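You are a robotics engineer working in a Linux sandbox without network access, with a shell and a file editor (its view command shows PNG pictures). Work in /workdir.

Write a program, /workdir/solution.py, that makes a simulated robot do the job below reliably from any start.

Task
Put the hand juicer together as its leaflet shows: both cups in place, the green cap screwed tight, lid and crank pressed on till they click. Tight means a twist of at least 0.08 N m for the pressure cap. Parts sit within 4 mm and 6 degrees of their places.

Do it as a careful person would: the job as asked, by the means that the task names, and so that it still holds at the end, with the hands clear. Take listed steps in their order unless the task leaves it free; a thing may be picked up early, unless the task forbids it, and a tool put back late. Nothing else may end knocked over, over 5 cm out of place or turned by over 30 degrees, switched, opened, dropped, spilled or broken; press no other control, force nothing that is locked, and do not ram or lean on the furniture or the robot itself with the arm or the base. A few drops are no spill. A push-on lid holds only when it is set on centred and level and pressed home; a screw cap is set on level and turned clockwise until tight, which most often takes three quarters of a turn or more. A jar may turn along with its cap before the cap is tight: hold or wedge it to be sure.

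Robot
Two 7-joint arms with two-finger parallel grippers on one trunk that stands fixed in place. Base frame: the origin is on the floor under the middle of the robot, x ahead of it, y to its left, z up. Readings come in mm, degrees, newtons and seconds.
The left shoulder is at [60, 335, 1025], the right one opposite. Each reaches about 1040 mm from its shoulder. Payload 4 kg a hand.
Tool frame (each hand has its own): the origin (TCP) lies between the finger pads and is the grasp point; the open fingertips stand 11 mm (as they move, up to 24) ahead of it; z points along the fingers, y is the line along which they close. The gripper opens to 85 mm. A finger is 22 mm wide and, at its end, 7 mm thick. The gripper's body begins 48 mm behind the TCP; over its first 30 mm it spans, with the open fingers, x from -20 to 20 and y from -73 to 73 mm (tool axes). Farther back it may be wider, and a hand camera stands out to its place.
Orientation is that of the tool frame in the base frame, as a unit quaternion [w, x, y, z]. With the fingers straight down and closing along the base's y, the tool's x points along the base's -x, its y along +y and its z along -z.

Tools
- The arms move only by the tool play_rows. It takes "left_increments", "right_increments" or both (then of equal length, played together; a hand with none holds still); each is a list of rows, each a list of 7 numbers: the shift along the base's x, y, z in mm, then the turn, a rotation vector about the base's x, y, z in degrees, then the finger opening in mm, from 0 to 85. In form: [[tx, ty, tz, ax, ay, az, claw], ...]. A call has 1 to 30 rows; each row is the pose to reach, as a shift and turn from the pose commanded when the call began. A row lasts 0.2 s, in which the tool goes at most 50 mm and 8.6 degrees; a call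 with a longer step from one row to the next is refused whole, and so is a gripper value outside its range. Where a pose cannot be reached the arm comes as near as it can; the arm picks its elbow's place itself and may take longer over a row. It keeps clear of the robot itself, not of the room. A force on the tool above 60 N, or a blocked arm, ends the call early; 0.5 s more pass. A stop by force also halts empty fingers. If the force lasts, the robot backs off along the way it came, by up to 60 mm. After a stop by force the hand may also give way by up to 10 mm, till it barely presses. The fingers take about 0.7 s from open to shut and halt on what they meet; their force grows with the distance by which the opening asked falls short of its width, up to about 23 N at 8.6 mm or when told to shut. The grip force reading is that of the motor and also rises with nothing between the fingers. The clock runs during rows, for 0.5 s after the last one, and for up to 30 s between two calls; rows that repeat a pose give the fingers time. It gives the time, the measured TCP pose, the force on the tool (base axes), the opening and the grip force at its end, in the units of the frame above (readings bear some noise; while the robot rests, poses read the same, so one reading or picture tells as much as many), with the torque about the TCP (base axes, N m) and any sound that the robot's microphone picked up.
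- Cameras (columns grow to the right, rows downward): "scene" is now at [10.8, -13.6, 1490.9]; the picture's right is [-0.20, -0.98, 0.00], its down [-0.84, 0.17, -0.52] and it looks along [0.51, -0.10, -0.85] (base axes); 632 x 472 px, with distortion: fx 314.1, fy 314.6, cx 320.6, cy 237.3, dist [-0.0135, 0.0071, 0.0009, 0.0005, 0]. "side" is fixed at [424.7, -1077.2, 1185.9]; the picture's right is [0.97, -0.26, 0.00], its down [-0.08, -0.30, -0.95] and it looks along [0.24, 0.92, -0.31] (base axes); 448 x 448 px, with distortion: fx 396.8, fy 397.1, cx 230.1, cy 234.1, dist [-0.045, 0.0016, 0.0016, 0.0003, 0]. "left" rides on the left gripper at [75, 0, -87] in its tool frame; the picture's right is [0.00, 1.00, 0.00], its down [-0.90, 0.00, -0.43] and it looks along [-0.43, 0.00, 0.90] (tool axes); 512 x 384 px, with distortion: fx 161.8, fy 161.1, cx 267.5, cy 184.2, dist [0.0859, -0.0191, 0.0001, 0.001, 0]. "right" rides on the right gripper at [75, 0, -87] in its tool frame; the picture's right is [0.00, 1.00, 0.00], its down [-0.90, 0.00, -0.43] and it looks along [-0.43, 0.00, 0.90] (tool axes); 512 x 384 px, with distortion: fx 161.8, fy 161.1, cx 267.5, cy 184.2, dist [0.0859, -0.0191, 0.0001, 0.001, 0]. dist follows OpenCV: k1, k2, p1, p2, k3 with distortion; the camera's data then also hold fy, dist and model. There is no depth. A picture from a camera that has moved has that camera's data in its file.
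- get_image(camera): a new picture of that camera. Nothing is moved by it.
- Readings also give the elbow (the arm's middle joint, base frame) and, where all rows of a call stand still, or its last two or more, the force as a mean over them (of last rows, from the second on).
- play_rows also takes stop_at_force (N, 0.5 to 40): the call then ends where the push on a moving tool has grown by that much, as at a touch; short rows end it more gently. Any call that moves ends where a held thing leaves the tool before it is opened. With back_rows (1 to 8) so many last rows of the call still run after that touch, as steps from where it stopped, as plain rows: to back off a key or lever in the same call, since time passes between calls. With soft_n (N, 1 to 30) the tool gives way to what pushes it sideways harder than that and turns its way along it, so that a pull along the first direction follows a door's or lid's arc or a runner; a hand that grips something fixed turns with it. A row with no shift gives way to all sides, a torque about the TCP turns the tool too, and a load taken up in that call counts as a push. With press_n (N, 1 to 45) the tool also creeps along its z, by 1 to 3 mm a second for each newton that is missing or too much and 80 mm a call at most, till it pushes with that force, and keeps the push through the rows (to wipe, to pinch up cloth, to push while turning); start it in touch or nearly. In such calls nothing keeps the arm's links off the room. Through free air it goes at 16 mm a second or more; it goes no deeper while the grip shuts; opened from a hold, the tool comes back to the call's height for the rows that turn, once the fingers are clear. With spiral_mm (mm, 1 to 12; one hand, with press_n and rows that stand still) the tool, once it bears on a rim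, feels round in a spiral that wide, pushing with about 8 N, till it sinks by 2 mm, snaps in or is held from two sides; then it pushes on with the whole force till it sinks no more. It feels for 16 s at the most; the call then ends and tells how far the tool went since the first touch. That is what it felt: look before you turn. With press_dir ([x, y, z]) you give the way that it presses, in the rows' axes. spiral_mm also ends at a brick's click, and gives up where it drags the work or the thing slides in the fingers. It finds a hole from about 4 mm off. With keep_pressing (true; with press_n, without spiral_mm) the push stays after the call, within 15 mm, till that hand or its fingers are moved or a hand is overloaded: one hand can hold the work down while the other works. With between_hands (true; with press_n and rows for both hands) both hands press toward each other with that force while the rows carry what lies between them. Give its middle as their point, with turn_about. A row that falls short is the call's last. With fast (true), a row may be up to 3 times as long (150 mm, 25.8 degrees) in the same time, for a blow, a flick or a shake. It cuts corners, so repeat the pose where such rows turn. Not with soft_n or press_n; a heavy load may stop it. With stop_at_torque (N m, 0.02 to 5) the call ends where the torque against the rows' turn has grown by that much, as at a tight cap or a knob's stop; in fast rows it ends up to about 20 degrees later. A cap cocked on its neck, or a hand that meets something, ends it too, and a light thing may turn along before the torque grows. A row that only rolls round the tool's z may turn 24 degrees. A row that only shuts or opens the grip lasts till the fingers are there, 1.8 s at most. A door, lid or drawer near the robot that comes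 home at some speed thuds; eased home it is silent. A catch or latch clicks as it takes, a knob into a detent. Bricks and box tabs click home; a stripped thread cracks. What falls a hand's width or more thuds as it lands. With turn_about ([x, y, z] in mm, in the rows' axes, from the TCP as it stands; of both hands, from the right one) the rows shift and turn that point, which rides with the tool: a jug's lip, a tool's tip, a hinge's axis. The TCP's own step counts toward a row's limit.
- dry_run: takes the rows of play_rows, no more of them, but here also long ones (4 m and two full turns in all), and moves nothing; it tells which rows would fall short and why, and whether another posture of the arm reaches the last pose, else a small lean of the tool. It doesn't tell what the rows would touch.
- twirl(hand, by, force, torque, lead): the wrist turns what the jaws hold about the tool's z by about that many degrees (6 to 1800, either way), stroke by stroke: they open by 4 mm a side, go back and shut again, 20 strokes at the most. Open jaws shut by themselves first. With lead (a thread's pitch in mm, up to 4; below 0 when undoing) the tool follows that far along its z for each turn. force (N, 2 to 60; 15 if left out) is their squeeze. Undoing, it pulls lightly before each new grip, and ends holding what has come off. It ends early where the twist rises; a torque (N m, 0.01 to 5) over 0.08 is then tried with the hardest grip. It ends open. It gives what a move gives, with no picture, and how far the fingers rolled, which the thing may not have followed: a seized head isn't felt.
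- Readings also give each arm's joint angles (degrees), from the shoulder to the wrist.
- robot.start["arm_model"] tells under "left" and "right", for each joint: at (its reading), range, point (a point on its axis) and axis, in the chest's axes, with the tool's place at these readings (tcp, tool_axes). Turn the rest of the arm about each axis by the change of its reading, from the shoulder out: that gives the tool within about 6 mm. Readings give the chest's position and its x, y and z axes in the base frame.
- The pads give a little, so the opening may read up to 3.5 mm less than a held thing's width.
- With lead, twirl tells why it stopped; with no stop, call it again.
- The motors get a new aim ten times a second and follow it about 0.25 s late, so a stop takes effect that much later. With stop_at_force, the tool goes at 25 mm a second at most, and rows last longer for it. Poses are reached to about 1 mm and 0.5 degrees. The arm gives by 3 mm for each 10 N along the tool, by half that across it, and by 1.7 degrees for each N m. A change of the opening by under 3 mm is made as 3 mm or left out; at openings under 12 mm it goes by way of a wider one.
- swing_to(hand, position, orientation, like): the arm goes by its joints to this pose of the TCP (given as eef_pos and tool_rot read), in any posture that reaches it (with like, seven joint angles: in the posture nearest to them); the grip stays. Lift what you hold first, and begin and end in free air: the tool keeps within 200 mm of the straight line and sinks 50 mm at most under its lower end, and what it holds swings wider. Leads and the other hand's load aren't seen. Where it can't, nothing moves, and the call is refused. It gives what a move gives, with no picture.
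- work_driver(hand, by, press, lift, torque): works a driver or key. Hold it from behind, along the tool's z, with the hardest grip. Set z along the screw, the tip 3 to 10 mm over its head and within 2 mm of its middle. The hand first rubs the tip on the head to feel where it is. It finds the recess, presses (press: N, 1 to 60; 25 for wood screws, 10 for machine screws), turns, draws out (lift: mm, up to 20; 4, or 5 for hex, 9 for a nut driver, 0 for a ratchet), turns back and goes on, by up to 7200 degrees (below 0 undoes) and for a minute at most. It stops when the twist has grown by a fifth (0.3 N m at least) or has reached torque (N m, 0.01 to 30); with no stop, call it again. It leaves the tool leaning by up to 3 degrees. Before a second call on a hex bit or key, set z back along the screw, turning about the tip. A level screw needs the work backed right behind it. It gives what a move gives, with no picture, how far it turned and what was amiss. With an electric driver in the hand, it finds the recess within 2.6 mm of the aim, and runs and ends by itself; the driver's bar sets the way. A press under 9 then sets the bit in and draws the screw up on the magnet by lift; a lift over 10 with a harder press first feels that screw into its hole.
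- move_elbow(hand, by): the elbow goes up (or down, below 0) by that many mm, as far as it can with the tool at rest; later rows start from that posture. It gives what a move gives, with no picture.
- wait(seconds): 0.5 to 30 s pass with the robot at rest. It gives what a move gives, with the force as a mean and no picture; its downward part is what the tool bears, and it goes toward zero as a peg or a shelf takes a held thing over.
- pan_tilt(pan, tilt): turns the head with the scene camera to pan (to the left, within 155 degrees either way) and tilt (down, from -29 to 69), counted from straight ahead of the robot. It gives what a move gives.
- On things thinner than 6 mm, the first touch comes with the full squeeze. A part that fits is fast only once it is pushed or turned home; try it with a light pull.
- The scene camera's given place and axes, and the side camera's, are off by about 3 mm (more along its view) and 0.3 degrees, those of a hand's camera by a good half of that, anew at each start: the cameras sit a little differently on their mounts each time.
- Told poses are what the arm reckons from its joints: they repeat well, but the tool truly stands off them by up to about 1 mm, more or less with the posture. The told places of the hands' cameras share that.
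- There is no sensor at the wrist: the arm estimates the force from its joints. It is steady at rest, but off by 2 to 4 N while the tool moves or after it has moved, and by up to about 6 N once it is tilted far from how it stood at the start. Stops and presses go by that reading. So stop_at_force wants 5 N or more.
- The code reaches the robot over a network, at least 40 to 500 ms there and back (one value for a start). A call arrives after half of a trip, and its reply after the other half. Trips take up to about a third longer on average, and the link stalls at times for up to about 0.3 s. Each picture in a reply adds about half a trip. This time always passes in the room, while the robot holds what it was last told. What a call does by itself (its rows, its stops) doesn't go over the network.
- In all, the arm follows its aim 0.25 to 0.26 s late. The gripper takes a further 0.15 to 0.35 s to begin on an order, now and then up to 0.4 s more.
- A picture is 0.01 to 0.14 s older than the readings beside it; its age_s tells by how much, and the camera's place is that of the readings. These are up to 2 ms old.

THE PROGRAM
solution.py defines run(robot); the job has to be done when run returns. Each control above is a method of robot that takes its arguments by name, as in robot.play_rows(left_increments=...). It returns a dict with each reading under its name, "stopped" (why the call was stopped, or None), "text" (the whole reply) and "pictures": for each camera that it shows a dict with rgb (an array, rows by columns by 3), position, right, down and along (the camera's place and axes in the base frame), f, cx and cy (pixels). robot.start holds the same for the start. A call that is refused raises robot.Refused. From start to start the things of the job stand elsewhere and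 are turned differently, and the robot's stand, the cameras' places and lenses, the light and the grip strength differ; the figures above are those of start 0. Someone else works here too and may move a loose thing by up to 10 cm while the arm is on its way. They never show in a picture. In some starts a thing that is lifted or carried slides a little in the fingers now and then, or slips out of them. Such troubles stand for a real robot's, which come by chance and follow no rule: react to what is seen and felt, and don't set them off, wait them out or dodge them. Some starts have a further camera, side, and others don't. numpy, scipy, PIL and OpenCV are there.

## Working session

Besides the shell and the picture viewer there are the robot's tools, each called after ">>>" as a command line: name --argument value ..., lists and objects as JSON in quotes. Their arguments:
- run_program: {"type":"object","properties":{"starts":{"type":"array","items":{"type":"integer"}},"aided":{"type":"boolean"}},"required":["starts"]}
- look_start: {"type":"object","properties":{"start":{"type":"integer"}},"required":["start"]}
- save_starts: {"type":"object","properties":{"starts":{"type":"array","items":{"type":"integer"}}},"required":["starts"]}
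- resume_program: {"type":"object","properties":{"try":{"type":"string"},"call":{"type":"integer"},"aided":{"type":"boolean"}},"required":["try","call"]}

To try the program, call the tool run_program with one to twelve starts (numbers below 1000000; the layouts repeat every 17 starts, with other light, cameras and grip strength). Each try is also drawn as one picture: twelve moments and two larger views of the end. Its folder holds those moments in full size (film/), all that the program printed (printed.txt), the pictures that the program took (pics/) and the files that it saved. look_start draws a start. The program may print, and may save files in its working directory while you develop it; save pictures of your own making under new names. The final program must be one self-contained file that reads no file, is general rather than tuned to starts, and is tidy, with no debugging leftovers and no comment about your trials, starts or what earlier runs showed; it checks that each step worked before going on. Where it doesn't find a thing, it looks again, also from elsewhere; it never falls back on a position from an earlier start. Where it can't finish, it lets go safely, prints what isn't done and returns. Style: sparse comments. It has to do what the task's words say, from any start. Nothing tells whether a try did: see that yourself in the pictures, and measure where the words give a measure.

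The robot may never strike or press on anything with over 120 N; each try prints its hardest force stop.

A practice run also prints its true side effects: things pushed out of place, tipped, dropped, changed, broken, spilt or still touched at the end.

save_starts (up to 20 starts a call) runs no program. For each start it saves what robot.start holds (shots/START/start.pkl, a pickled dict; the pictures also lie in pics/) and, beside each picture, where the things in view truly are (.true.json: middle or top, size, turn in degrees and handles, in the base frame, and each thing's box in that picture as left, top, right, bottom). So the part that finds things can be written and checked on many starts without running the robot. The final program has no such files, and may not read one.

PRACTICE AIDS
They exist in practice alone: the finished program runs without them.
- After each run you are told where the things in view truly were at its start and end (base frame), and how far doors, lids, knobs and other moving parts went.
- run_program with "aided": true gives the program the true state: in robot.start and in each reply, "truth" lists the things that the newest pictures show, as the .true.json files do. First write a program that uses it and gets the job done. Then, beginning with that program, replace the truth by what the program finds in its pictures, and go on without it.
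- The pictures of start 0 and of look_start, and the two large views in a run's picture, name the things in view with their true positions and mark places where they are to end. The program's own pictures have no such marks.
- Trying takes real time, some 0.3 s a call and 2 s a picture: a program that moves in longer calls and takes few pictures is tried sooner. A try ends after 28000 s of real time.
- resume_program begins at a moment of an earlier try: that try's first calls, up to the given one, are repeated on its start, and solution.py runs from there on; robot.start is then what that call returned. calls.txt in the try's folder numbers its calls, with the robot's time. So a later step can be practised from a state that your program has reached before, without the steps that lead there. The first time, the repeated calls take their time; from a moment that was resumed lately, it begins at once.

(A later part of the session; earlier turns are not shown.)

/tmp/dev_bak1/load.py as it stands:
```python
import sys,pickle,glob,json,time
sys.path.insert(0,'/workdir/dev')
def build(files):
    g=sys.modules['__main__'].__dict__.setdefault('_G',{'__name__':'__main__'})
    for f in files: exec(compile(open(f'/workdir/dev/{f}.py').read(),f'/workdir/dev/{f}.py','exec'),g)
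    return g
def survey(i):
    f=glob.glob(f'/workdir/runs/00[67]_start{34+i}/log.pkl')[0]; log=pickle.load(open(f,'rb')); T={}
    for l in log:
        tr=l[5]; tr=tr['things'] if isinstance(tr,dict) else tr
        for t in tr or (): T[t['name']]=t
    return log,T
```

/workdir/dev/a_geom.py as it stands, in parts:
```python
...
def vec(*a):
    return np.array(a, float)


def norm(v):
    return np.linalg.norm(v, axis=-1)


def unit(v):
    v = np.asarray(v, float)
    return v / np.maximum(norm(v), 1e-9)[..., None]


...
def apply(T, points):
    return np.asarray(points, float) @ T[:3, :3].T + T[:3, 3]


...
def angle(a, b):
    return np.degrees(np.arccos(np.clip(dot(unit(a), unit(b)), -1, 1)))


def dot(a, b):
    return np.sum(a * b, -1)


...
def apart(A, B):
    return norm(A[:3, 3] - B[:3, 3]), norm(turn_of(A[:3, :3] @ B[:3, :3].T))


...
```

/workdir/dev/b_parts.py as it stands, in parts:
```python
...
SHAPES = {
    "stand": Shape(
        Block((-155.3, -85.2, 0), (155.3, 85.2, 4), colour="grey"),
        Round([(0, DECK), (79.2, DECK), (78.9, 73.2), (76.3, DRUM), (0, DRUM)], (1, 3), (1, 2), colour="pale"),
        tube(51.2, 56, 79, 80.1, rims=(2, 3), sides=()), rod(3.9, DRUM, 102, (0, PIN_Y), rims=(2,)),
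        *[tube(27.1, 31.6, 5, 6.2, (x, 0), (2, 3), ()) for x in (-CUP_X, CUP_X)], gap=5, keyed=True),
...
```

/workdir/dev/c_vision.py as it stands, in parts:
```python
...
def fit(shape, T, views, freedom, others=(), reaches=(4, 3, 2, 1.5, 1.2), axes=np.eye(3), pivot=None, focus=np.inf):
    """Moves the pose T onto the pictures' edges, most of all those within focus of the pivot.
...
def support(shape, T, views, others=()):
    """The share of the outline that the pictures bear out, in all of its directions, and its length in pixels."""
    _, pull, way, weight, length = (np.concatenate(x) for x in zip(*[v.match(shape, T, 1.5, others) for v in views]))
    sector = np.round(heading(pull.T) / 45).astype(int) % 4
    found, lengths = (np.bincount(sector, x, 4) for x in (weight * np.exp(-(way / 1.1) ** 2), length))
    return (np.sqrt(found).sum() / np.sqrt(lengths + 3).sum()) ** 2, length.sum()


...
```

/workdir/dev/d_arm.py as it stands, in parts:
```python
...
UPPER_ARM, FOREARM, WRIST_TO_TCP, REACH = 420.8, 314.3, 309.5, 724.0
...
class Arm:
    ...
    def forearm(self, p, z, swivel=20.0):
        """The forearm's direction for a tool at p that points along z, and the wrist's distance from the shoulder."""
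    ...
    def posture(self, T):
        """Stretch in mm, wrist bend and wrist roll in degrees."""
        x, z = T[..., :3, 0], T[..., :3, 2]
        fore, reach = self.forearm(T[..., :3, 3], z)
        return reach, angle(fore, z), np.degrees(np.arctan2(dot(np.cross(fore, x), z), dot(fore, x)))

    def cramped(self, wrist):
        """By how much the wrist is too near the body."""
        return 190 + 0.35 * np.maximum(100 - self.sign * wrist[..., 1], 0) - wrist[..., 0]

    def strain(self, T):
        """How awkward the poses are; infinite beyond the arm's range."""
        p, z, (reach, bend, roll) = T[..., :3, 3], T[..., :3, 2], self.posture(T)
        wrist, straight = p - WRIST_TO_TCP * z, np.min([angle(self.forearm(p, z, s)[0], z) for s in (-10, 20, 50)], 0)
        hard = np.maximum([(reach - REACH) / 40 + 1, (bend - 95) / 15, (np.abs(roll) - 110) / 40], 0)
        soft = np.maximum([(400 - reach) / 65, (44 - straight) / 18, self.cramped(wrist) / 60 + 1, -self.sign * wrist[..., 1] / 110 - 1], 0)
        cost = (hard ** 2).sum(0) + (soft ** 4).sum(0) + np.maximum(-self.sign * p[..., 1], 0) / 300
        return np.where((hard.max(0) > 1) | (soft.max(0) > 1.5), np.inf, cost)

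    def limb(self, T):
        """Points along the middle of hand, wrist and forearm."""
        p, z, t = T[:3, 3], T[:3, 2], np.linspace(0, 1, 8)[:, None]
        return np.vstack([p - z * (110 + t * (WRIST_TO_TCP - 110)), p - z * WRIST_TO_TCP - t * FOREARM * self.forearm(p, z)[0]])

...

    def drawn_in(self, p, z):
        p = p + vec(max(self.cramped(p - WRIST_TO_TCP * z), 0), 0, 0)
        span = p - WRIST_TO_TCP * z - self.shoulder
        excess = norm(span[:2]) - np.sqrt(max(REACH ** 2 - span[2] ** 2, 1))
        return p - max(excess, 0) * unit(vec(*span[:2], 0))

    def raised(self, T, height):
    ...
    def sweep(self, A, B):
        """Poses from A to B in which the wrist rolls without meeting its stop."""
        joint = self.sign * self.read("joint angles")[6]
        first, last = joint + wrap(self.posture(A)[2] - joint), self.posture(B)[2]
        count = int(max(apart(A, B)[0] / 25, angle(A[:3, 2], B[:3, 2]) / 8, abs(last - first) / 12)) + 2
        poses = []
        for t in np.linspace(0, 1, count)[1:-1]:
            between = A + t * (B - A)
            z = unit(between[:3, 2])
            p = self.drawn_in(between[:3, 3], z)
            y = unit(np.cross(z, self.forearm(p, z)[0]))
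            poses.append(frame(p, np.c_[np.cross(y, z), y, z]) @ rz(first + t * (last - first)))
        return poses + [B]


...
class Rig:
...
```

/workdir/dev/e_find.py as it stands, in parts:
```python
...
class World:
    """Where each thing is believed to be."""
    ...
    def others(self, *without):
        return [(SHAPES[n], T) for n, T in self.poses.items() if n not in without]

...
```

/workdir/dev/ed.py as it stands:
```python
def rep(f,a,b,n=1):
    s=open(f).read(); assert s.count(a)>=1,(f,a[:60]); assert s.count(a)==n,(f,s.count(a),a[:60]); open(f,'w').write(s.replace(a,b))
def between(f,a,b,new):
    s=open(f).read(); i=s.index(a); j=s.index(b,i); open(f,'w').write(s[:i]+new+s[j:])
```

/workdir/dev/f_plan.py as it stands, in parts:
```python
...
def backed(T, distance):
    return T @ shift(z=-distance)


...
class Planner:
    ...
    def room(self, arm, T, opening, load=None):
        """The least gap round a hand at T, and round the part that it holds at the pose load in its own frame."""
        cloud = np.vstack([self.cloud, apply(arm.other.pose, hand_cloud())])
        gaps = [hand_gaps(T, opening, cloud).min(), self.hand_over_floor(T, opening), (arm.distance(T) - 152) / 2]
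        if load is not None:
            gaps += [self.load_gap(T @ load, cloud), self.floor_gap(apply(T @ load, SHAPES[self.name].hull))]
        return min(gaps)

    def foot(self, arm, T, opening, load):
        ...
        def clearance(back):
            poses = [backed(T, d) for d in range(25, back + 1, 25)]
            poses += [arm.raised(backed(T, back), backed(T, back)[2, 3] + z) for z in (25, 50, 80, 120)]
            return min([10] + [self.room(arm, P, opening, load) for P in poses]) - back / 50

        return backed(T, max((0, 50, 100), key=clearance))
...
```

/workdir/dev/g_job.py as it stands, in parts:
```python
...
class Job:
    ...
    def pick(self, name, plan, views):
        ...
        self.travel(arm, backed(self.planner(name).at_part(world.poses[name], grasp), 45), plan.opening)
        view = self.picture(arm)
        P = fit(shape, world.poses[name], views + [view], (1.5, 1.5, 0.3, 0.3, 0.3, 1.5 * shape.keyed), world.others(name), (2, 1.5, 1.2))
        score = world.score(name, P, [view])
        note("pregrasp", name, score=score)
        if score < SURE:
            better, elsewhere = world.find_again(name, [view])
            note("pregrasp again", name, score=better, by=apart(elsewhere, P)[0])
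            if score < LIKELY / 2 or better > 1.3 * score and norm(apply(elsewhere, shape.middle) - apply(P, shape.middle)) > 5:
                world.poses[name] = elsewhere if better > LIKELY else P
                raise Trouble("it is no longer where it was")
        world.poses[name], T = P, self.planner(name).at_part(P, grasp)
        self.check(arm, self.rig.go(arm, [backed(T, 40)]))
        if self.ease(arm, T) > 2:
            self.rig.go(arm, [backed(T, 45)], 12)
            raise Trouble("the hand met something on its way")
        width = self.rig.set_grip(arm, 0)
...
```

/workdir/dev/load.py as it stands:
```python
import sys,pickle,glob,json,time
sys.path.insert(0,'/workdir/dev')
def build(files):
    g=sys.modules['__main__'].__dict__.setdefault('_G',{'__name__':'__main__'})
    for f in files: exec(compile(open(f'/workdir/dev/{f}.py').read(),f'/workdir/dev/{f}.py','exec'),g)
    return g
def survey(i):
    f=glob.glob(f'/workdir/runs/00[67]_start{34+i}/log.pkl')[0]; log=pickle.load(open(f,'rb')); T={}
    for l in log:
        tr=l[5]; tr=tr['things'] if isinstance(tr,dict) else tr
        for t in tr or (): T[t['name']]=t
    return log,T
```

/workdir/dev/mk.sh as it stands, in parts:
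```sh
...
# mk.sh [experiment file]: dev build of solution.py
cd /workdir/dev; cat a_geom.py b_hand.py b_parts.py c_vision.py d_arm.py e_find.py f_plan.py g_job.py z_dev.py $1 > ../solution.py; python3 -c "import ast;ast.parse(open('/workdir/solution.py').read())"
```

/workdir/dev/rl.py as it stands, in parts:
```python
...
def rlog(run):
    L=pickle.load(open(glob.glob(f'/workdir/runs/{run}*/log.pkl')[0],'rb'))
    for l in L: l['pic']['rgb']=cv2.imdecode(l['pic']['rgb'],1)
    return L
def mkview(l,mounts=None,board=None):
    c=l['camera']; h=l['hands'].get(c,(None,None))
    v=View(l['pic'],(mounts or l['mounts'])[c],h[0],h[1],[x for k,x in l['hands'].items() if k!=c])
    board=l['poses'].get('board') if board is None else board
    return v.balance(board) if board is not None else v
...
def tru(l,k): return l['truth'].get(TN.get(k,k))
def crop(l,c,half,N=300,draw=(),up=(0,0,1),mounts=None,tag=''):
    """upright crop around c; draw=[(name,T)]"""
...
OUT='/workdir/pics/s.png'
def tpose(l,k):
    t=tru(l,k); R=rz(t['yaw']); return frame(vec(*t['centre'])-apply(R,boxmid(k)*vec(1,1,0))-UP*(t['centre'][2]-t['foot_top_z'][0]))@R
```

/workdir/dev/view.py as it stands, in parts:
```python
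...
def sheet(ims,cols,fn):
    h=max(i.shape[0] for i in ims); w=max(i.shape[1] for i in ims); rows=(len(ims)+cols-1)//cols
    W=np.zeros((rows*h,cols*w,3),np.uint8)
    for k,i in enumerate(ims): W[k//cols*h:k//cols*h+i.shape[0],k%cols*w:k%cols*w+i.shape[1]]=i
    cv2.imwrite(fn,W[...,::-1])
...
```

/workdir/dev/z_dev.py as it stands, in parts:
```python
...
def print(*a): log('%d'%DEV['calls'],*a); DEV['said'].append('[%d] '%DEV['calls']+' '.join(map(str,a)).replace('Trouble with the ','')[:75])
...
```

```bash
cd /workdir/dev; sed -n 1,60p tplan.py; cat > t.py <<'E'
from rl import *
np.set_printoptions(precision=0,suppress=True,linewidth=200)
class R: pass
s=pickle.load(open('/workdir/shots/0/start.pkl','rb')); r=R(); r.start=s; rig=Rig(r)
print(s['arm_model']['right']['range'])
def j5(arm,T,sw=20):
    p,z=T[:3,3],T[:3,2]; f,d=arm.forearm(p,z,sw); along=unit(p-WRIST_TO_TCP*z-arm.shoulder)
    n=unit(np.cross(along,f)); b=np.cross(n,f)
    return np.degrees(np.arctan2(z@n,z@b))
for d in sorted(glob.glob('/workdir/runs/03[13]*/trace.pkl')):
    last={}
    for c,t,n,o,st,h in pickle.load(open(d,'rb')):
        for arm in rig.arms:
            T,_,_,J=h[arm.side]
            if arm.side in last and apart(last[arm.side],T)[0]<15: continue
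            last[arm.side]=T; a=j5(arm,T); re,be,ro=arm.posture(T)
            if abs(a)>95 or J[5]<0 or J[1]>85 or re<330: print(d.split('/')[3][-3:],c,arm.side[0],T[:3,3],T[:3,2]*100,'reach %.0f bend %.0f roll %.0f j5 %.0f strain %.1f'%(re,be,ro,a,arm.strain(T)),np.array(J))
E
python3 t.py | awk '{print}' | head -120
```

```text
from rl import *
import types
class R:
    start=pickle.load(open('/workdir/shots/0/start.pkl','rb'))
def setpose(rig,arm,T):
    q=Rotation.from_matrix(T[:3,:3]).as_quat(); n=rig.now=dict(rig.now)
    n[arm.side+'_eef_pos']=T[:3,3]; n[arm.side+'_tool_rot']=[q[3],*q[:3]]; J=list(n[arm.side+'_joint angles']); J[6]=arm.sign*arm.posture(T)[2]; n[arm.side+'_joint angles']=J
S=dict(rows=0,out=[],job=None,width=0,turn=0)
def play(self,paths,**o):
    self.now=dict(self.now,stopped=None)
    for arm,path in paths.items():
        S['rows']+=len(path)+3
        for A,B in zip([arm.pose]+path,path):
            d,a=apart(A,B)
            if d>50 or a>8.6 and d>.01: S['out'].append('LONGROW %.0f %.1f'%(d,a))
        m=min(arm.distance(T) for T in path)
        if m<165: S['out'].append('near%.0f %s %s'%(m,arm.side,[f.name for f in __import__('traceback').extract_stack()[-5:-1]]))
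        setpose(self,arm,path[-1]); self.now[arm.side+'_opening']=arm.grip or S['width']
        self.now[arm.side+'_moment']=[0,0,.5*(arm.grip==0)]
    if 'press_n' in o: self.clicks+=1
Rig.play=play; Rig.reaches=lambda *a:True; Rig.untwist=lambda *a:None; Arm.swivel=20
Job.picture=lambda self,arm=None: types.SimpleNamespace(eye=apply(arm.pose,LENS))
World.find_again=lambda self,n,v:(.6,self.poses[n]); World.follow=lambda *a:None; World.anchored=lambda s,n,p,v:v; World.score=lambda *a:.6
G['fit']=lambda shape,T,*a,**k:T; G['support']=lambda *a,**k:(.6,200)
World.orient_cap=lambda s,v:True; Job.in_hand=lambda self,v:None
def note(what,name,**k):
    if what=='plan':
        S['out'].append('%s:%s%s%s %.1f'%(name[:3],k['arm'][0],k['kind'][:2],'' if k['final'] else '>%s'%np.round(k['goal'][:2]),k['cost'])); S['width']=HOLDS[name][k['kind'][0]].width
    elif what=='pressed': S['out'].append('press%.0f'%k['lean'])
    elif what in('no view','NOT SEATED'): S['out'].append(what+k.get('why','')[8:20])
    elif what=='base' and k['eyes']<2: S['out'].append('NOWATCH')
G['note']=note; G['peek']=G['checkpoint']=lambda *a,**k:None; G['print']=lambda s:S['out'].append(s)
def mkjob(i):
    job=Job(R); P,M,T=pickle.load(open(f'world{i}.pkl','rb')); P['ring']=P['board']@shift(*RING); job.world.poses=P; job.world.table=T
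    for a in job.rig.arms: setpose(job.rig,a,a.home)
    return job
def one(i):
    S.update(rows=0,out=[]); job=mkjob(i); t=time.time()
    try: job.assemble()
    except Trouble as e: S['out'].append('STOP %s'%e)
    job.finish()
    return '%d: %s | %.0fs sim, %.0fs cpu'%(i,', '.join(S['out']),S['rows']*.2,time.time()-t)
if __name__=='__main__':
    from multiprocessing import Pool
    for r in Pool(2).imap(one,[int(a) for a in sys.argv[1:]] or range(17)): print(r[:900],flush=True)
[[-175.0, 175.0], [-126.0, 126.0], [-175.0, 175.0], [2.0, 145.0], [-175.0, 175.0], [-117.0, 117.0], [-175.0, 175.0]]
104 74 l [ 541. -100.  874.] [ 85.  -1. -52.] reach 483 bend 66 roll 51 j5 103 strain 0.6 [ 39.  56. -39.  99. 108.  75.  53.]
105 4 l [261. 361. 935.] [ 21.   0. -98.] reach 254 bend 43 roll -17 j5 18 strain inf [-11. -15.   2. 143.  -3.  40.  14.]
105 4 r [ 261. -380.  934.] [ 21.  -0. -98.] reach 258 bend 42 roll 8 j5 -16 strain inf [-24. -14.  -2. 142.  -8.  40.  27.]
105 7 r [ 263. -140.  934.] [ 21.  -0. -98.] reach 320 bend 51 roll 90 j5 -35 strain 2.9 [-49. -11. -89. 130.  -5.  41. -38.]
105 76 r [ 574. -331.  801.] [ -0.  74. -67.] reach 567 bend 64 roll -128 j5 27 strain 0.2 [-56.  88. -81.  79.  38.  67.  81.]
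105 78 r [ 574. -332.  786.] [ -0.  74. -67.] reach 567 bend 62 roll -129 j5 27 strain 0.2 [-56.  89. -80.  79.  39.  66.  82.]
105 79 r [ 573. -364.  816.] [ -0.  74. -67.] reach 579 bend 68 roll -127 j5 25 strain 0.2 [-58.  87. -82.  76.  37.  72.  83.]
105 249 l [506. 290. 794.] [-45. -79. -41.] reach 627 bend 94 roll 142 j5 -23 strain 0.6 [-40.  85. -54.  62.   4.  91. 123.]
105 252 l [485. 254. 775.] [-45. -79. -41.] reach 601 bend 87 roll 144 j5 -25 strain 0.7 [-40.  86. -53.  69.   5.  83. 122.]
107 76 l [568. -74. 872.] [ 85.  -2. -53.] reach 473 bend 63 roll 51 j5 106 strain 0.3 [ 34.  55. -38. 101. 111.  72.  54.]
107 142 r [473. -61. 983.] [ 77.  23. -59.] reach 304 bend 48 roll -83 j5 -112 strain 6.9 [ 20.  17. -34. 134. 117.  39.  77.]
107 143 r [481.  27. 973.] [ 86.  26. -45.] reach 335 bend 65 roll -100 j5 -119 strain 1.6 [ 38.  31. -30. 128. 120.  61.  97.]
107 144 r [524.  39. 950.] [ 86.  26. -45.] reach 362 bend 62 roll -100 j5 -126 strain 0.3 [ 36.  37. -28. 124. 126.  60.  97.]
109 4 l [344. 257. 934.] [ 21.   0. -98.] reach 314 bend 44 roll -54 j5 32 strain 3.1 [  2.  -0. -16. 132.   6.  37. -23.]
109 7 r [ 344. -242.  934.] [ 21.   0. -98.] reach 321 bend 44 roll 56 j5 -32 strain 2.2 [105.  22. 107. 133. -30.  45.  21.]
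109 62 l [342. 259. 934.] [ 20.  -0. -98.] reach 314 bend 44 roll -53 j5 31 strain 3.1 [-20.   0. -37. 131.   6.  37. -21.]
109 65 r [ 342. -241.  934.] [ 20.   0. -98.] reach 321 bend 45 roll 56 j5 -32 strain 2.2 [-81. -16. -85. 130. -23.  41.  11.]
109 142 l [450.   7. 923.] [ 34. -55. -76.] reach 351 bend 2 roll 3 j5 160 strain inf [  8.  23. -25. 125.  78. -10.  83.]
109 143 l [ 454. -211.  874.] [ 44. -73. -53.] reach 413 bend 35 roll 18 j5 172 strain 0.8 [ 63.  44.  18. 115.  22. -40. 146.]
109 545 l [496. 152. 798.] [-36. -58. -73.] reach 546 bend 63 roll 128 j5 -20 strain 0.2 [-33.  85. -80.  83.  40.  71.  82.]
112 4 l [338. 348. 934.] [ 21.   0. -98.] reach 301 bend 41 roll -27 j5 25 strain inf [-12.  -3.  -6. 134.  -2.  37.   7.]
112 4 r [ 338. -393.  934.] [ 21.   0. -98.] reach 309 bend 40 roll 13 j5 -22 strain 3.8 [-42.  -1. -24. 133.  -7.  37.  22.]
112 79 l [419.  -7. 857.] [ 48. -27. -84.] reach 346 bend 32 roll 88 j5 103 strain inf [ 11.  42. -57. 125. 103.  46.  93.]
112 80 l [ 415. -128.  814.] [ 58. -32. -75.] reach 405 bend 43 roll 109 j5 113 strain 5.7 [ 34.  53. -46. 115. 115.  56. 116.]
112 272 l [649. 106. 910.] [ -0. -95. -30.] reach 594 bend 70 roll 112 j5 -57 strain 0.0 [-36.  89. -82.  71.  13.  54.  70.]
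113 4 l [287. 352. 935.] [ 21.  -0. -98.] reach 268 bend 42 roll -23 j5 21 strain inf [-40. -11. -25. 140. -12.  40.  23.]
113 4 r [ 288. -388.  934.] [ 21.   0. -98.] reach 275 bend 40 roll 8 j5 -18 strain inf [-52. -10. -26. 139. -15.  40.  36.]
113 7 r [ 288. -148.  934.] [ 21.  -1. -98.] reach 329 bend 50 roll 83 j5 -35 strain 1.5 [-60. -24. -83. 128. -27.  46.  -7.]
113 452 r [ 518. -298.  824.] [ -1.  71. -71.] reach 499 bend 55 roll -129 j5 28 strain 0.2 [-60.  86. -86.  95.  46.  63.  67.]
113 454 r [ 518. -297.  808.] [  1.  70. -72.] reach 493 bend 52 roll -131 j5 28 strain 0.3 [-60.  87. -85.  96.  48.  61.  67.]
113 457 r [ 518. -330.  832.] [  0.  70. -71.] reach 509 bend 58 roll -129 j5 25 strain 0.2 [-62.  86. -87.  92.  45.  67.  71.]
117 4 l [327. 381. 935.] [ 21.  -0. -98.] reach 298 bend 40 roll -16 j5 22 strain inf [-16.  -4.  -1. 135.  -5.  37.  18.]
117 4 r [ 327. -359.  934.] [ 20.  -0. -98.] reach 298 bend 41 roll 23 j5 -24 strain inf [-43.  -4. -32. 135.  -7.  37.  16.]
117 46 r [445.  19. 916.] [ 53.  66. -53.] reach 275 bend 44 roll -57 j5 179 strain inf [-15.  70. -84. 139. -37. -63. -62.]
117 47 r [472.  52. 863.] [ 53.  67. -53.] reach 310 bend 49 roll -57 j5 177 strain 3.9 [-10.  79. -77. 132. -27. -64. -61.]
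118 44 r [493.  -9. 920.] [ 45.  57. -69.] reach 351 bend 12 roll -47 j5 -178 strain inf [-15.  40. -59. 125. -45. -19. -84.]
118 45 r [507. 121. 890.] [ 52.  67. -53.] reach 382 bend 36 roll -59 j5 -175 strain 0.4 [  3.  58. -59. 119. -26. -44. -83.]
118 46 r [534. 155. 863.] [ 53.  66. -53.] reach 424 bend 34 roll -60 j5 -174 strain 0.6 [  7.  63. -56. 111. -26. -42. -81.]
118 149 r [461. -61. 968.] [ 56.  55. -62.] reach 287 bend 20 roll -87 j5 -174 strain inf [-32.  38. -78. 136. -44. -30. -48.]
118 150 r [470. 105. 943.] [ 67.  67. -33.] reach 313 bend 64 roll -118 j5 -168 strain 3.7 [ 12.  53. -53. 132. -17. -70. -42.]
118 151 r [503. 138. 926.] [ 67.  67. -33.] reach 359 bend 59 roll -119 j5 -169 strain 0.7 [ 14.  57. -51. 124. -16. -65. -40.]
118 523 r [ 557. -150. 1031.] [ 67.  70. -25.] reach 308 bend 47 roll 98 j5 127 strain 4.8 [ -48.   41.  -57.  132. -134.   36.  -84.]
118 524 r [ 597.  -36. 1031.] [69. 72.  9.] reach 337 bend 79 roll 132 j5 145 strain 1.2 [ -29.   71.  -63.  127. -150.   59.  -98.]
119 77 l [ 574. -119.  873.] [ 85.  -2. -52.] reach 514 bend 64 roll 57 j5 103 strain 0.4 [ 38.  58. -38.  92. 109.  72.  59.]
119 312 r [ 677. -349.  886.] [ 24.  89. -39.] reach 621 bend 75 roll -124 j5 47 strain 0.1 [-54.  86. -76.  64.  11.  64.  91.]
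119 313 r [ 679. -348.  864.] [ 23.  89. -38.] reach 625 bend 75 roll -125 j5 47 strain 0.1 [-53.  89. -77.  63.  13.  64.  92.]
119 316 r [ 679. -349.  841.] [ 22.  89. -39.] reach 631 bend 75 roll -126 j5 46 strain 0.2 [-53.  91. -76.  62.  13.  65.  93.]
119 318 r [ 669. -389.  859.] [ 22.  89. -39.] reach 640 bend 80 roll -124 j5 44 strain 0.1 [-55.  89. -76.  59.  12.  71.  94.]
120 121 l [520.  74. 908.] [ 47. -43. -77.] reach 362 bend 7 roll 87 j5 123 strain inf [-18.  36. -54. 122. 108.  15. 107.]
120 122 l [ 555. -112.  852.] [ 61. -56. -56.] reach 410 bend 38 roll 130 j5 164 strain 0.7 [ 14.  55. -41. 114. 156.  43. 147.]
120 548 l [593. 222. 833.] [-20. -80. -56.] reach 609 bend 76 roll 130 j5 -31 strain 0.3 [-40.  92. -88.  67.  36.  78.  88.]
120 576 r [ 582. -176. 1090.] [71. 70.  3.] reach 315 bend 66 roll 83 j5 125 strain 3.0 [ -53.   51.  -61.  131. -130.   48.  -66.]
120 577 r [ 588. -160. 1093.] [71. 70.  9.] reach 318 bend 71 roll 87 j5 128 strain 2.6 [ -49.   55.  -62.  131. -133.   51.  -68.]
122 4 l [269. 356. 934.] [ 21.  -0. -98.] reach 258 bend 42 roll -20 j5 19 strain inf [-11. -13.   0. 142.  -4.  39.  14.]
122 4 r [ 270. -383.  934.] [ 21.   0. -98.] reach 264 bend 41 roll 9 j5 -17 strain inf [-33. -12. -10. 141. -10.  40.  30.]
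122 7 r [ 270. -144.  934.] [ 21.   0. -98.] reach 320 bend 50 roll 87 j5 -35 strain 2.6 [-51. -15. -87. 130. -12.  41. -28.]
122 221 l [454. 240. 811.] [ 54.  45. -71.] reach 325 bend 65 roll 12 j5 89 strain 1.8 [ 84.  55.  56. 132.  24.   5.  72.]
122 224 l [478. 260. 779.] [ 54.  45. -71.] reach 330 bend 64 roll 9 j5 97 strain 1.4 [ 77.  61.  55. 131.  24.  -3.  72.]
122 226 l [477. 260. 803.] [ 54.  45. -71.] reach 329 bend 64 roll 13 j5 94 strain 1.6 [ 78.  57.  56. 131.  26.   0.  73.]
124 77 l [571. -74. 872.] [ 85.  -2. -53.] reach 474 bend 63 roll 51 j5 107 strain 0.3 [ 34.  55. -38. 101. 112.  72.  54.]
124 143 r [474. -61. 983.] [ 77.  23. -59.] reach 304 bend 48 roll -84 j5 -112 strain 7.0 [  9.  20. -49. 133. 114.  45.  82.]
124 144 r [481.  27. 973.] [ 86.  25. -45.] reach 336 bend 64 roll -101 j5 -119 strain 1.5 [ 31.  34. -40. 128. 120.  66. 101.]
124 145 r [525.  38. 951.] [ 86.  25. -44.] reach 363 bend 62 roll -100 j5 -125 strain 0.2 [ 28.  40. -38. 123. 126.  66. 102.]
125 4 l [289. 466. 934.] [ 21.   0. -98.] reach 298 bend 40 roll 16 j5 14 strain inf [-29.  -4.  11. 135. -11.  40.  48.]
125 4 r [ 289. -272.  935.] [ 21.  -0. -98.] reach 278 bend 45 roll 54 j5 -28 strain inf [ 13.  -9.  -5. 139.   5.  38. -22.]
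125 7 l [288. 227. 936.] [ 21.   0. -98.] reach 290 bend 47 roll -69 j5 31 strain inf [-27.  -8. -50. 136.  -3.  39. -22.]
125 45 r [ 412.  149. 1077.] [ 61.  57. -56.] reach 416 bend 34 roll -180 j5 -97 strain inf [ 43.  14. -22. 113.  95.  21. 176.]
125 46 r [412. 149. 850.] [ 61.  57. -56.] reach 350 bend 55 roll -127 j5 -148 strain 1.6 [ 39.  49. -32. 126. 147.  57. 130.]
125 55 r [ 426. -153. 1126.] [ 36.  33. -87.] reach 459 bend 54 roll -105 j5 -7 strain 0.0 [106.  27. 125. 106. 132. -78. -16.]
125 56 r [ 439. -480. 1126.] [   0.   -0. -100.] reach 580 bend 92 roll -7 j5 -14 strain 0.0 [  29.   38.  101.   79.  141. -106. -118.]
125 57 r [ 440. -480. 1030.] [   0.    0. -100.] reach 517 bend 75 roll -5 j5 -16 strain 0.0 [  31.   43.   98.   94.  137.  -93. -112.]
125 465 r [344.  41. 857.] [ 22.  76. -61.] reach 260 bend 40 roll 95 j5 156 strain inf [ -13.   97.  -99.  141.  -50.  -71. -175.]
125 466 r [334. 103. 847.] [ 24.  82. -52.] reach 275 bend 53 roll 108 j5 161 strain inf [   1.  120. -111.  139.  -37.  -86. -175.]
125 469 r [ 424. -398. 1004.] [  3.  13. -99.] reach 469 bend 67 roll 11 j5 -9 strain 0.0 [ -52.   77. -130.  102. -117. -117.  105.]
125 470 r [ 439. -480. 1030.] [  -0.   -0. -100.] reach 518 bend 76 roll -4 j5 -16 strain 0.0 [ -60.   68. -120.   91. -116. -118.  136.]
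125 521 r [ 502.  -29. 1094.] [27. 96.  8.] reach 364 bend 70 roll 103 j5 104 strain 0.1 [ -36.   52.  -56.  122. -100.   50.  -98.]
131 73 r [579.   1. 891.] [ 52.  67. -53.] reach 384 bend 30 roll -44 j5 153 strain 0.7 [-23.  67. -70. 118. -29. -32. -58.]
131 74 r [607.  33. 865.] [ 52.  67. -53.] reach 420 bend 29 roll -44 j5 154 strain 0.9 [-17.  71. -67. 112. -28. -32. -57.]
131 84 r [ 532. -169.  940.] [ 39.  50. -78.] reach 389 bend 17 roll -158 j5 33 strain inf [  4.  20.   4. 119. 112. -33.  10.]
131 85 r [ 452. -439. 1019.] [   5.    6. -100.] reach 502 bend 70 roll 23 j5 -13 strain 0.0 [-17.  14.   2.  96. 175. -69. 176.]
131 89 r [ 444. -469. 1027.] [   2.    2. -100.] reach 512 bend 74 roll -99 j5 -15 strain 0.0 [ 12.  17.  44.  94. 166. -73. -50.]
131 480 r [ 451. -105.  770.] [ 64. -22. -74.] reach 356 bend 61 roll -27 j5 -98 strain 0.5 [ 37.  52. -27. 124.  99.  62.  26.]
132 272 r [539. -82. 986.] [ 96. -23. -16.] reach 373 bend 95 roll 120 j5 -108 strain 0.3 [  41.   46.  -27.  121.  107.   94. -121.]
132 450 l [498.  34. 806.] [-46. -77. -44.] reach 589 bend 74 roll -44 j5 -39 strain 0.0 [-22.  87. -66.  73.   9.  65. -76.]
132 451 l [518.  69. 825.] [-46. -77. -44.] reach 604 bend 79 roll -46 j5 -36 strain 0.0 [-24.  86. -67.  69.   9.  72. -76.]
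133 250 r [489.  -5. 966.] [ 77.  23. -60.] reach 348 bend 50 roll -85 j5 -110 strain 2.4 [ 23.  26. -39. 126. 111.  47.  83.]
133 251 r [500. 106. 950.] [ 86.  26. -44.] reach 406 bend 64 roll -104 j5 -117 strain 1.4 [ 42.  41. -31. 115. 118.  64. 104.]
133 588 r [ 496.  -65. 1031.] [28. 96.  9.] reach 355 bend 74 roll -140 j5 99 strain 0.8 [-51.  98. -90. 124.  -5.   1.  67.]
134 4 l [322. 383. 934.] [ 21.   0. -98.] reach 293 bend 40 roll -15 j5 22 strain inf [-40.  -4. -23. 135.  -8.  37.  23.]
134 4 r [ 322. -357.  934.] [ 21.  -0. -98.] reach 294 bend 41 roll 23 j5 -24 strain inf [-46.  -5. -35. 135.  -9.  37.  18.]
134 45 r [446.  19. 916.] [ 53.  67. -53.] reach 275 bend 44 roll -56 j5 178 strain inf [-15.  69. -83. 139. -35. -62. -64.]
134 46 r [472.  52. 864.] [ 52.  67. -53.] reach 311 bend 48 roll -57 j5 177 strain 3.7 [-10.  77. -76. 132. -27. -62. -62.]
134 260 r [ 524. -120.  929.] [ 12.  98. -13.] reach 442 bend 66 roll -130 j5 74 strain 0.2 [-54.  93. -80. 107.   7.  29.  65.]
```

```bash
cd /workdir/dev; grep "track" ../runs/033_start125/notes.txt | tail -12 | cut -c1-120; cat > t.py <<'E'
from rl import *
import re
np.set_printoptions(precision=1,suppress=True,linewidth=200)
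def one(run):
    L=rlog(run); out=run+' '
    calls=[int(l.split()[0]) for l in open(f'/workdir/runs/{run}/notes.txt') if ' track ' in l]
    for c in calls:
        ls=[l for l in L if l['call']<=c][-2:]; V=[mkview(l) for l in ls]; W=World(); W.poses=dict(ls[-1]['poses'])
        T=W.poses['stand']; o=W.others('stand'); s0,n=support(SHAPES['stand'],T,V,o)
        P=fit(SHAPES['stand'],T,V,(4,4,0,0,0,1.5),o,(6,4,3,2,1.5,1.2)); s1=support(SHAPES['stand'],P,V,o)[0]; d,a=apart(P,T)
        if d>1.5 or a>.7: out+='[%d n%.0f %.2f>%.2f %.1f %.1f] '%(c,n,s0,s1,d,a)
    return out
from multiprocessing import Pool
for r in Pool(2).imap(one,[d.split('/')[-1] for d in sorted(glob.glob('/workdir/runs/033_*'))]): print(r,flush=True)
E
python3 t.py
```

```text
375 631s track stand: share=0.51 length=1465.02 err[0.2 1.2 -0.8] tilt 0:0 yaw 0.3
400 666s track stand: share=0.54 length=1012.62 err[0.2 1.2 -0.8] tilt 0:0 yaw 0.3
408 683s track stand: share=0.50 length=1098.67 err[0.2 1.2 -0.8] tilt 0:0 yaw 0.3
444 740s track stand: share=0.55 length=1258.49 err[0.2 1.2 -0.8] tilt 0:0 yaw 0.3
452 754s track stand: share=0.56 length=1237.65 err[0.2 1.2 -0.8] tilt 0:0 yaw 0.3
523 881s track stand: share=0.37 length=646.37 err[-0.8 -1.8 -0.8] tilt 0:0 yaw 0.3
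530 888s track stand: share=0.40 length=631.60 err[-0.8 -1.8 -0.8] tilt 0:0 yaw 0.3
537 896s track stand: share=0.42 length=636.54 err[-0.8 -1.8 -0.8] tilt 0:0 yaw 0.3
545 913s track stand: share=0.38 length=676.64 err[-0.8 -1.8 -0.8] tilt 0:0 yaw 0.3
561 935s track stand: share=0.47 length=1208.20 err[-0.8 -1.8 -0.8] tilt 0:0 yaw 0.3
575 951s track stand: share=0.48 length=1203.11 err[-0.8 -1.8 -0.8] tilt 0:0 yaw 0.3
590 974s track stand: share=0.37 length=1608.14 err[-0.8 -1.8 -0.8] tilt 0:0 yaw 0.3
033_start119 [79 n1695 0.43>0.50 0.8 0.7] [507 n1367 0.54>0.63 1.6 0.2] [515 n1333 0.53>0.63 1.7 0.2] 
033_start120 [579 n790 0.48>0.71 1.6 0.0] [590 n870 0.44>0.71 1.8 0.0] 
033_start122 [659 n1278 0.45>0.57 1.8 0.3] [667 n1331 0.47>0.60 1.7 0.1] 
033_start124 
033_start125 [48 n1058 0.42>0.50 1.9 1.0] [58 n1153 0.47>0.51 2.0 0.1] [91 n1608 0.46>0.47 1.5 0.6] [100 n1677 0.44>0.47 1.9 0.6] [125 n1603 0.37>0.51 1.8 0.2] [561 n1208 0.47>0.54 1.6 0.1] [575 n1203 0.48>0.53 1.6 0.0] [590 n1608 0.37>0.57 2.6 0.1] 
033_start131 [520 n1194 0.46>0.61 2.2 0.0] [528 n1163 0.46>0.61 2.2 0.0] 
033_start132 
033_start133 [591 n804 0.44>0.60 1.6 0.0] [601 n833 0.46>0.65 1.7 0.1] 
033_start134 [48 n1163 0.32>0.47 1.5 0.1] [272 n1007 0.44>0.49 1.5 0.7] [407 n1702 0.47>0.57 1.5 0.1] [492 n617 0.43>0.54 1.1 1.1] [500 n683 0.43>0.52 0.6 0.9] 
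```

```bash
cd /workdir/dev; cat > t.py <<'E'
from rl import *
L=rlog('033_start125')
ls=[l for l in L if 520<=l['call']<=537]
print([l['call'] for l in ls])
ims=[]
for l in ls[:5]+ls[-1:]:
    A=l['poses']['auger']; t=tpose(l,'auger'); print(A[:3,3].round(1),t[:3,3].round(1),tru(l,'auger')['tilt'], l['poses']['lid'][:3,3].round(1))
    ims.append(crop(l,apply(A,(0,0,125)),70,400,[('auger',A),('auger',t),('crank',l['poses']['crank'])]))
sheet(ims,3,OUT)
E
python3 t.py
```

```text
[522, 523, 527, 529, 530, 534, 536, 537]
[513.4  96.1 850.2] [514.   98.9 850. ] 0 [514.6  96.  901.1]
[513.4  96.1 850.2] [514.   98.9 850. ] 0 [514.6  96.  901.1]
[514.5  95.6 850.2] [514.   98.9 850. ] 0 [514.6  96.  901.1]
[514.5  95.6 850.2] [514.   98.9 850. ] 0 [514.6  96.  901.1]
[514.5  95.6 850.2] [514.   98.9 850. ] 0 [514.6  96.  901.1]
[514.8  95.7 850.2] [514.   98.9 850. ] 0 [514.6  96.  901.1]
```

View /workdir/pics/s.png

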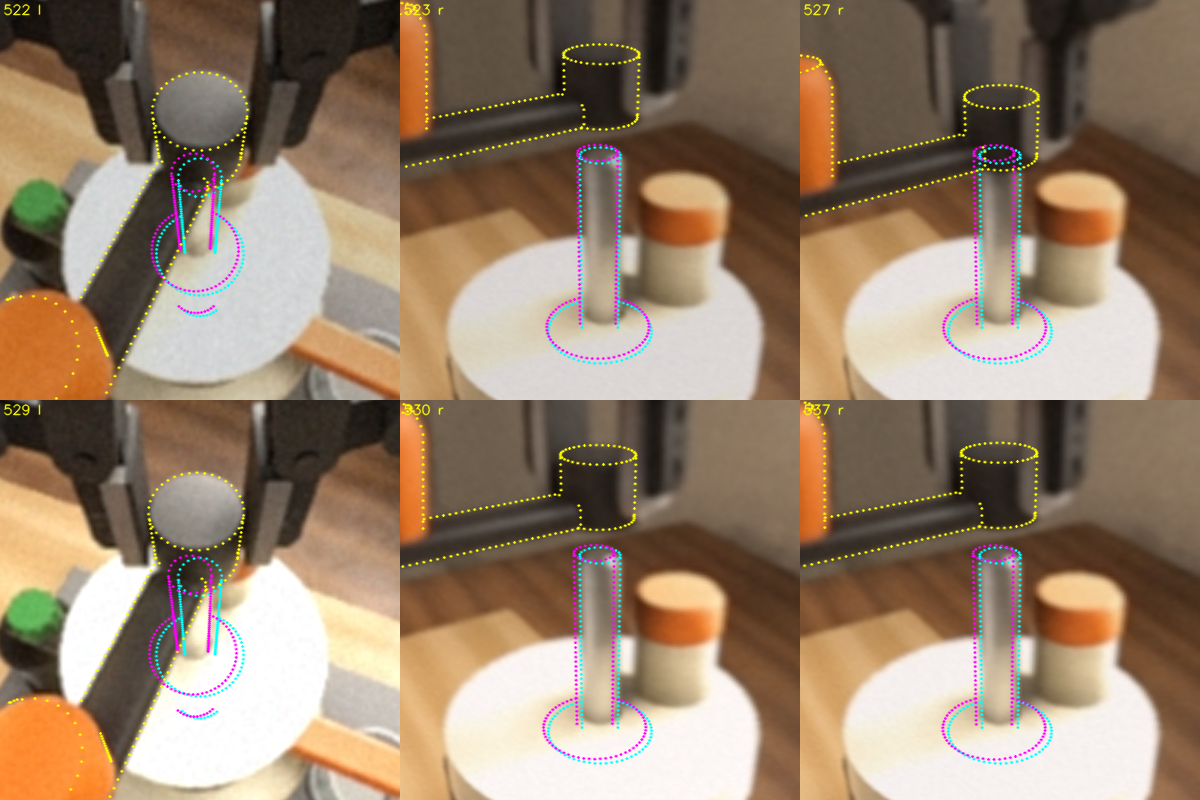

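```bash
cd /workdir/dev; cat > t.py <<'E'
from ed import *
between('d_arm.py','    def strain(self, T):','    def limb(','''    def backbend(self, p, z):
        """The angle between the ways in which wrist and elbow bend."""
        fore = self.forearm(p, z)[0]
        hinge = unit(np.cross(p - WRIST_TO_TCP * z - self.shoulder, fore))
        return angle(z - fore * dot(z, fore)[..., None], np.cross(hinge, fore))

    def strain(self, T):
        """How awkward the poses are; infinite beyond the arm's range."""
        p, z, (reach, bend, roll) = T[..., :3, 3], T[..., :3, 2], self.posture(T)
        wrist, straight = p - WRIST_TO_TCP * z, np.min([angle(self.forearm(p, z, s)[0], z) for s in (-10, 20, 50)], 0)
        hard = np.maximum([(reach - REACH) / 40 + 1, (bend - 95) / 15, (np.abs(roll) - 110) / 40], 0)
        soft = np.maximum([(400 - reach) / 65, (44 - straight) / 18, (self.backbend(p, z) - 70) / 40,
                           self.cramped(wrist) / 60 + 1, -self.sign * wrist[..., 1] / 110 - 1], 0)
        cost = (hard ** 2).sum(0) + (soft ** 4).sum(0) + np.maximum(-self.sign * p[..., 1], 0) / 300
        return np.where((hard.max(0) > 1) | (soft.max(0) > 1.5), np.inf, cost)

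''')
rep('d_arm.py','''    def drawn_in(self, p, z):
        p = p + vec(max(self.cramped(p - WRIST_TO_TCP * z), 0), 0, 0)
        span = p - WRIST_TO_TCP * z - self.shoulder
        excess = norm(span[:2]) - np.sqrt(max(REACH ** 2 - span[2] ** 2, 1))
        return p - max(excess, 0) * unit(vec(*span[:2], 0))
''','''    def drawn_in(self, p, z, least=0.0):
        """The place near p, at its height, that keeps the wrist within the arm's range and least from the shoulder."""
        p = p + vec(max(self.cramped(p - WRIST_TO_TCP * z), 0), 0, 0)
        span = p - WRIST_TO_TCP * z - self.shoulder
        limits = np.sqrt(np.maximum(vec(least, REACH) ** 2 - span[2] ** 2, 1))
        return p + (np.clip(norm(span[:2]), *limits) - norm(span[:2])) * unit(vec(*span[:2], 0))
''')
rep('d_arm.py','''        poses = []
        for t in np.linspace(0, 1, count)[1:-1]:''','''        poses, least = [], min(self.posture(A)[0], self.posture(B)[0], 400)
        for t in np.linspace(0, 1, count)[1:-1]:''')
rep('d_arm.py','self.drawn_in(between[:3, 3], z)','self.drawn_in(between[:3, 3], z, least)')
rep('f_plan.py','''            return min([10] + [self.room(arm, P, opening, load) for P in poses]) - back / 50
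''','''            folded = max(330 - arm.posture(backed(T, back))[0], 0)
            return min([10] + [self.room(arm, P, opening, load) for P in poses]) - back / 50 - folded / 10
''')
rep('g_job.py','apply(P, shape.middle)) > 5:','apply(P, shape.middle)) > 8:')
E
python3 t.py; time python3 tplan.py
```

```text
0: pul:l(0, 0) 0.0, jui:r(0, 0) 0.0, bow:l(0, 12) 2.1, cap:l(0, 16) 1.8, sea:r(0, 0) 0.0, str:r(2, 68)>[ 724. -348.] 18.2, str:r(0, 0) 1.2, aug:r(0, 8) 0.8, lid:r(0, 12) 1.4, press0, pus:r(0, 8) 1.9, cra:r(0, 45)>[ 681. -395.] 7.2, cra:r(0, 8) 1.0, press8 | 517s sim, 29s cpu
1: pul:l(0, 0) 0.0, jui:r(0, 8) 0.8, bow:l(0, 12) 1.7, cap:l(0, 16) 1.9, sea:l(0, 8) 2.3, str:r(1, 90)>[ 724. -346.] 11.9, str:r(0, 45)>[ 724. -313.] 3.5, str:r(0, 0) 1.2, aug:r(0, 8) 1.1, lid:r(0, -20) 3.1, press8, pus:r(0, 12) 2.4, cra:l(1, -62)>[586. 202.] 5.9, cra:l(0, 16) 2.9, press8 | 551s sim, 26s cpu
2: pul:r(0, 0) 0.4, jui:r(0, 0) 0.0, bow:l(0, 8) 1.4, cap:l(0, 8) 0.8, sea:r(0, 0) 0.5, str:r(0, 0) 1.2, aug:r(0, 0) 0.6, lid:r(0, 8) 1.0, press0, pus:r(0, 8) 4.9, cra:l(1, 90)>[469. 218.] 10.5, cra:l(1, 55)>[474. 214.] 3.4, cra:r(0, 8) 2.0, press0 | 527s sim, 30s cpu
3: pul:l(0, -12) 1.3, jui:r(0, 110)>[ 573. -376.] 8.5, jui:r(0, -24) 8.6, bow:l(0, 0) 0.1, cap:l(0, 90)>[469. 228.] 7.4, cap:l(0, -24) 6.2, sea:r(0, 0) 0.0, str:r(1, 70)>[ 556. -315.] 9.4, str:r(0, 16) 7.8, aug:r(0, 0) 0.0, lid:r(0, 0) 0.0, press0, pus:r(0, 0) 0.9, cra:r(1, 70)>[ 607. -284.] 10.4, cra:r(0, 0) 0.2, press0 | 573s sim, 32s cpu
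4: pul:l(0, 0) 0.2, jui:r(0, 0) 0.3, bow:l(0, 0) 0.0, cap:l(0, 0) 0.0, sea:l(0, 0) 0.0, str:r(2, 62)>[ 584. -136.] 6.3, str:r(0, 0) 1.6, aug:l(0, 0) 0.7, lid:r(0, -12) 2.3, press0, pus:l(0, 0) 0.8, cra:l(1, -55)>[440. 366.] 5.2, cra:l(0, 0) 0.7, press0 | 556s sim, 25s cpu
5: pul:l(0, 0) 0.0, jui:r(0, 0) 0.0, bow:l(0, 8) 1.2, cap:l(0, 0) 0.0, sea:r(0, 0) 0.4, str:r(0, 0) 1.2, aug:r(0, 8) 0.9, lid:r(0, 12) 1.8, press8, pus:r(0, 12) 2.3, cra:l(1, -90)>[556. 199.] 11.0, cra:l(1, 45)>[488. 220.] 2.1, cra:l(0, -20) 2.8, press8 | 537s sim, 26s cpu
6: pul:l(0, 0) 0.0, jui:r(0, 0) 0.0, bow:l(0, 0) 0.0, cap:l(0, 0) 0.0, sea:r(0, 24) 11.2, str:r(0, 0) 1.6, aug:l(0, 0) 0.1, lid:r(0, 8) 2.4, press0, pus:r(0, 8) 2.6, cra:l(1, 45)>[430. 362.] 3.9, cra:l(0, 0) 0.9, press0 | 519s sim, 19s cpu
7: pul:l(0, 0) 0.0, jui:r(0, 0) 0.3, bow:l(0, 8) 1.6, cap:r(0, 0) 0.0, sea:r(0, 0) 0.0, str:r(0, 0) 1.2, aug:r(0, 0) 0.0, lid:r(0, 0) 0.0, press0, pus:r(0, 0) 0.8, cra:l(1, -125)>[457. 118.] 10.2, cra:l(1, -45)>[441. 183.] 2.1, cra:r(0, 0) 1.2, press0 | 527s sim, 24s cpu
8: pul:l(0, 0) 0.2, jui:r(0, -110)>[ 526. -173.] 9.3, jui:r(0, -24) 5.0, bow:l(0, 0) 0.0, cap:l(0, 0) 0.0, sea:l(0, 0) 0.2, str:r(0, 0) 1.2, aug:r(0, 8) 1.0, lid:r(0, 8) 2.2, press0, pus:l(0, 0) 1.0, cra:r(0, 45)>[ 638. -257.] 5.8, cra:r(0, 0) 1.1, press0 | 536s sim, 18s cpu
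9: pul:l(0, 0) 0.1, jui:r(0, 0) 0.0, bow:l(0, 0) 0.5, cap:l(0, 0) 0.1, sea:r(0, 0) 0.4, str:r(0, 0) 1.2, aug:r(0, 0) 0.1, lid:r(0, 8) 1.4, press0, pus:r(0, 8) 1.8, cra:r(0, 0) 0.2, press0 | 471s sim, 15s cpu
10: pul:l(0, 0) 0.3, jui:r(0, 0) 0.1, bow:l(0, 0) 0.1, cap:l(0, 0) 0.1, sea:r(0, -8) 1.8, str:r(0, 0) 1.2, aug:r(0, 0) 0.1, lid:r(0, 8) 0.8, press0, pus:r(0, 0) 1.0, cra:l(1, -110)>[496. 249.] 10.8, cra:l(1, 35)>[429. 270.] 2.0, cra:l(0, -8) 1.1, press0 | 557s sim, 25s cpu
11: pul:l(0, 0) 0.7, jui:r(0, 0) 0.0, bow:l(0, 0) 0.1, cap:l(0, 0) 0.2, sea:r(0, 0) 0.5, str:l(1, 70)>[461. 245.] 8.3, str:l(0, 8) 4.1, aug:r(0, 0) 0.0, lid:r(0, 0) 0.0, press0, pus:r(0, 0) 1.0, cra:l(1, -45)>[443. 282.] 3.8, cra:l(0, 0) 0.7, press0 | 545s sim, 20s cpu
12: cap:r(1, 16)>[521.  41.] 7.0, pul:l(0, 0) 0.0, jui:r(0, 0) 0.0, bow:l(0, 8) 1.1, cap:l(0, 0) 0.1, sea:l(0, 8) 1.4, str:r(0, 8) 3.1, aug:r(0, 16) 1.8, lid:r(0, 20) 2.9, press16, pus:l(0, 20) 3.5, cra:r(1, 62)>[ 793. -294.] 8.0, cra:r(0, 16) 1.8, press16 | 534s sim, 35s cpu
13: pul:r(0, 12) 2.1, jui:l(0, 8) 2.2, bow:l(0, 8) 1.0, cap:r(0, 8) 2.0, sea:l(0, 8) 1.5, str:r(0, 0) 1.6, aug:r(0, 12) 1.5, lid:r(0, 8) 1.0, press8, pus:l(0, 8) 2.1, cra:l(1, -55)>[429.  52.] 4.2, cra:r(0, 12) 1.7, press16 | 515s sim, 21s cpu
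14: pul:l(0, 110)>[683. 324.] 8.5, pul:l(0, 45)>[663. 291.] 2.1, pul:l(0, 0) 0.0, jui:r(0, 0) 0.0, bow:l(0, 0) 0.0, cap:l(0, -70)>[461. 232.] 8.8, cap:l(0, -24) 6.2, sea:r(0, 0) 0.4, str:r(0, 0) 1.2, aug:r(0, 8) 1.3, lid:r(0, 16) 2.7, press0, pus:l(0, 8) 1.9, cra:r(1, 62)>[ 688. -250.] 7.7, cra:r(0, 8) 1.2, press8 | 608s sim, 32s cpu
15: pul:l(0, 0) 0.0, jui:r(0, 0) 0.0, bow:l(0, 0) 0.0, cap:l(0, -8) 0.8, sea:l(0, 0) 0.0, str:r(0, 0) 1.2, aug:r(0, 0) 0.2, lid:r(0, -8) 1.9, press0, pus:l(0, 0) 1.2, cra:l(1, 90)>[448. 320.] 11.1, cra:l(1, -62)>[447. 360.] 4.8, cra:l(0, 0) 0.6, press0 | 537s sim, 26s cpu
16: pul:l(0, 0) 0.1, jui:r(0, 0) 0.0, bow:l(0, 0) 0.0, cap:l(0, 0) 0.0, sea:l(0, 0) 0.1, str:r(0, 8) 3.9, aug:l(0, 0) 0.5, lid:r(0, 24) 4.6, press0, pus:l(0, 8) 3.5, cra:l(1, -45)>[453. 381.] 3.3, cra:l(0, 0) 0.6, press0 | 518s sim, 19s cpu
real	3m38.035s
user	6m57.659s
sys	0m0.739s
```

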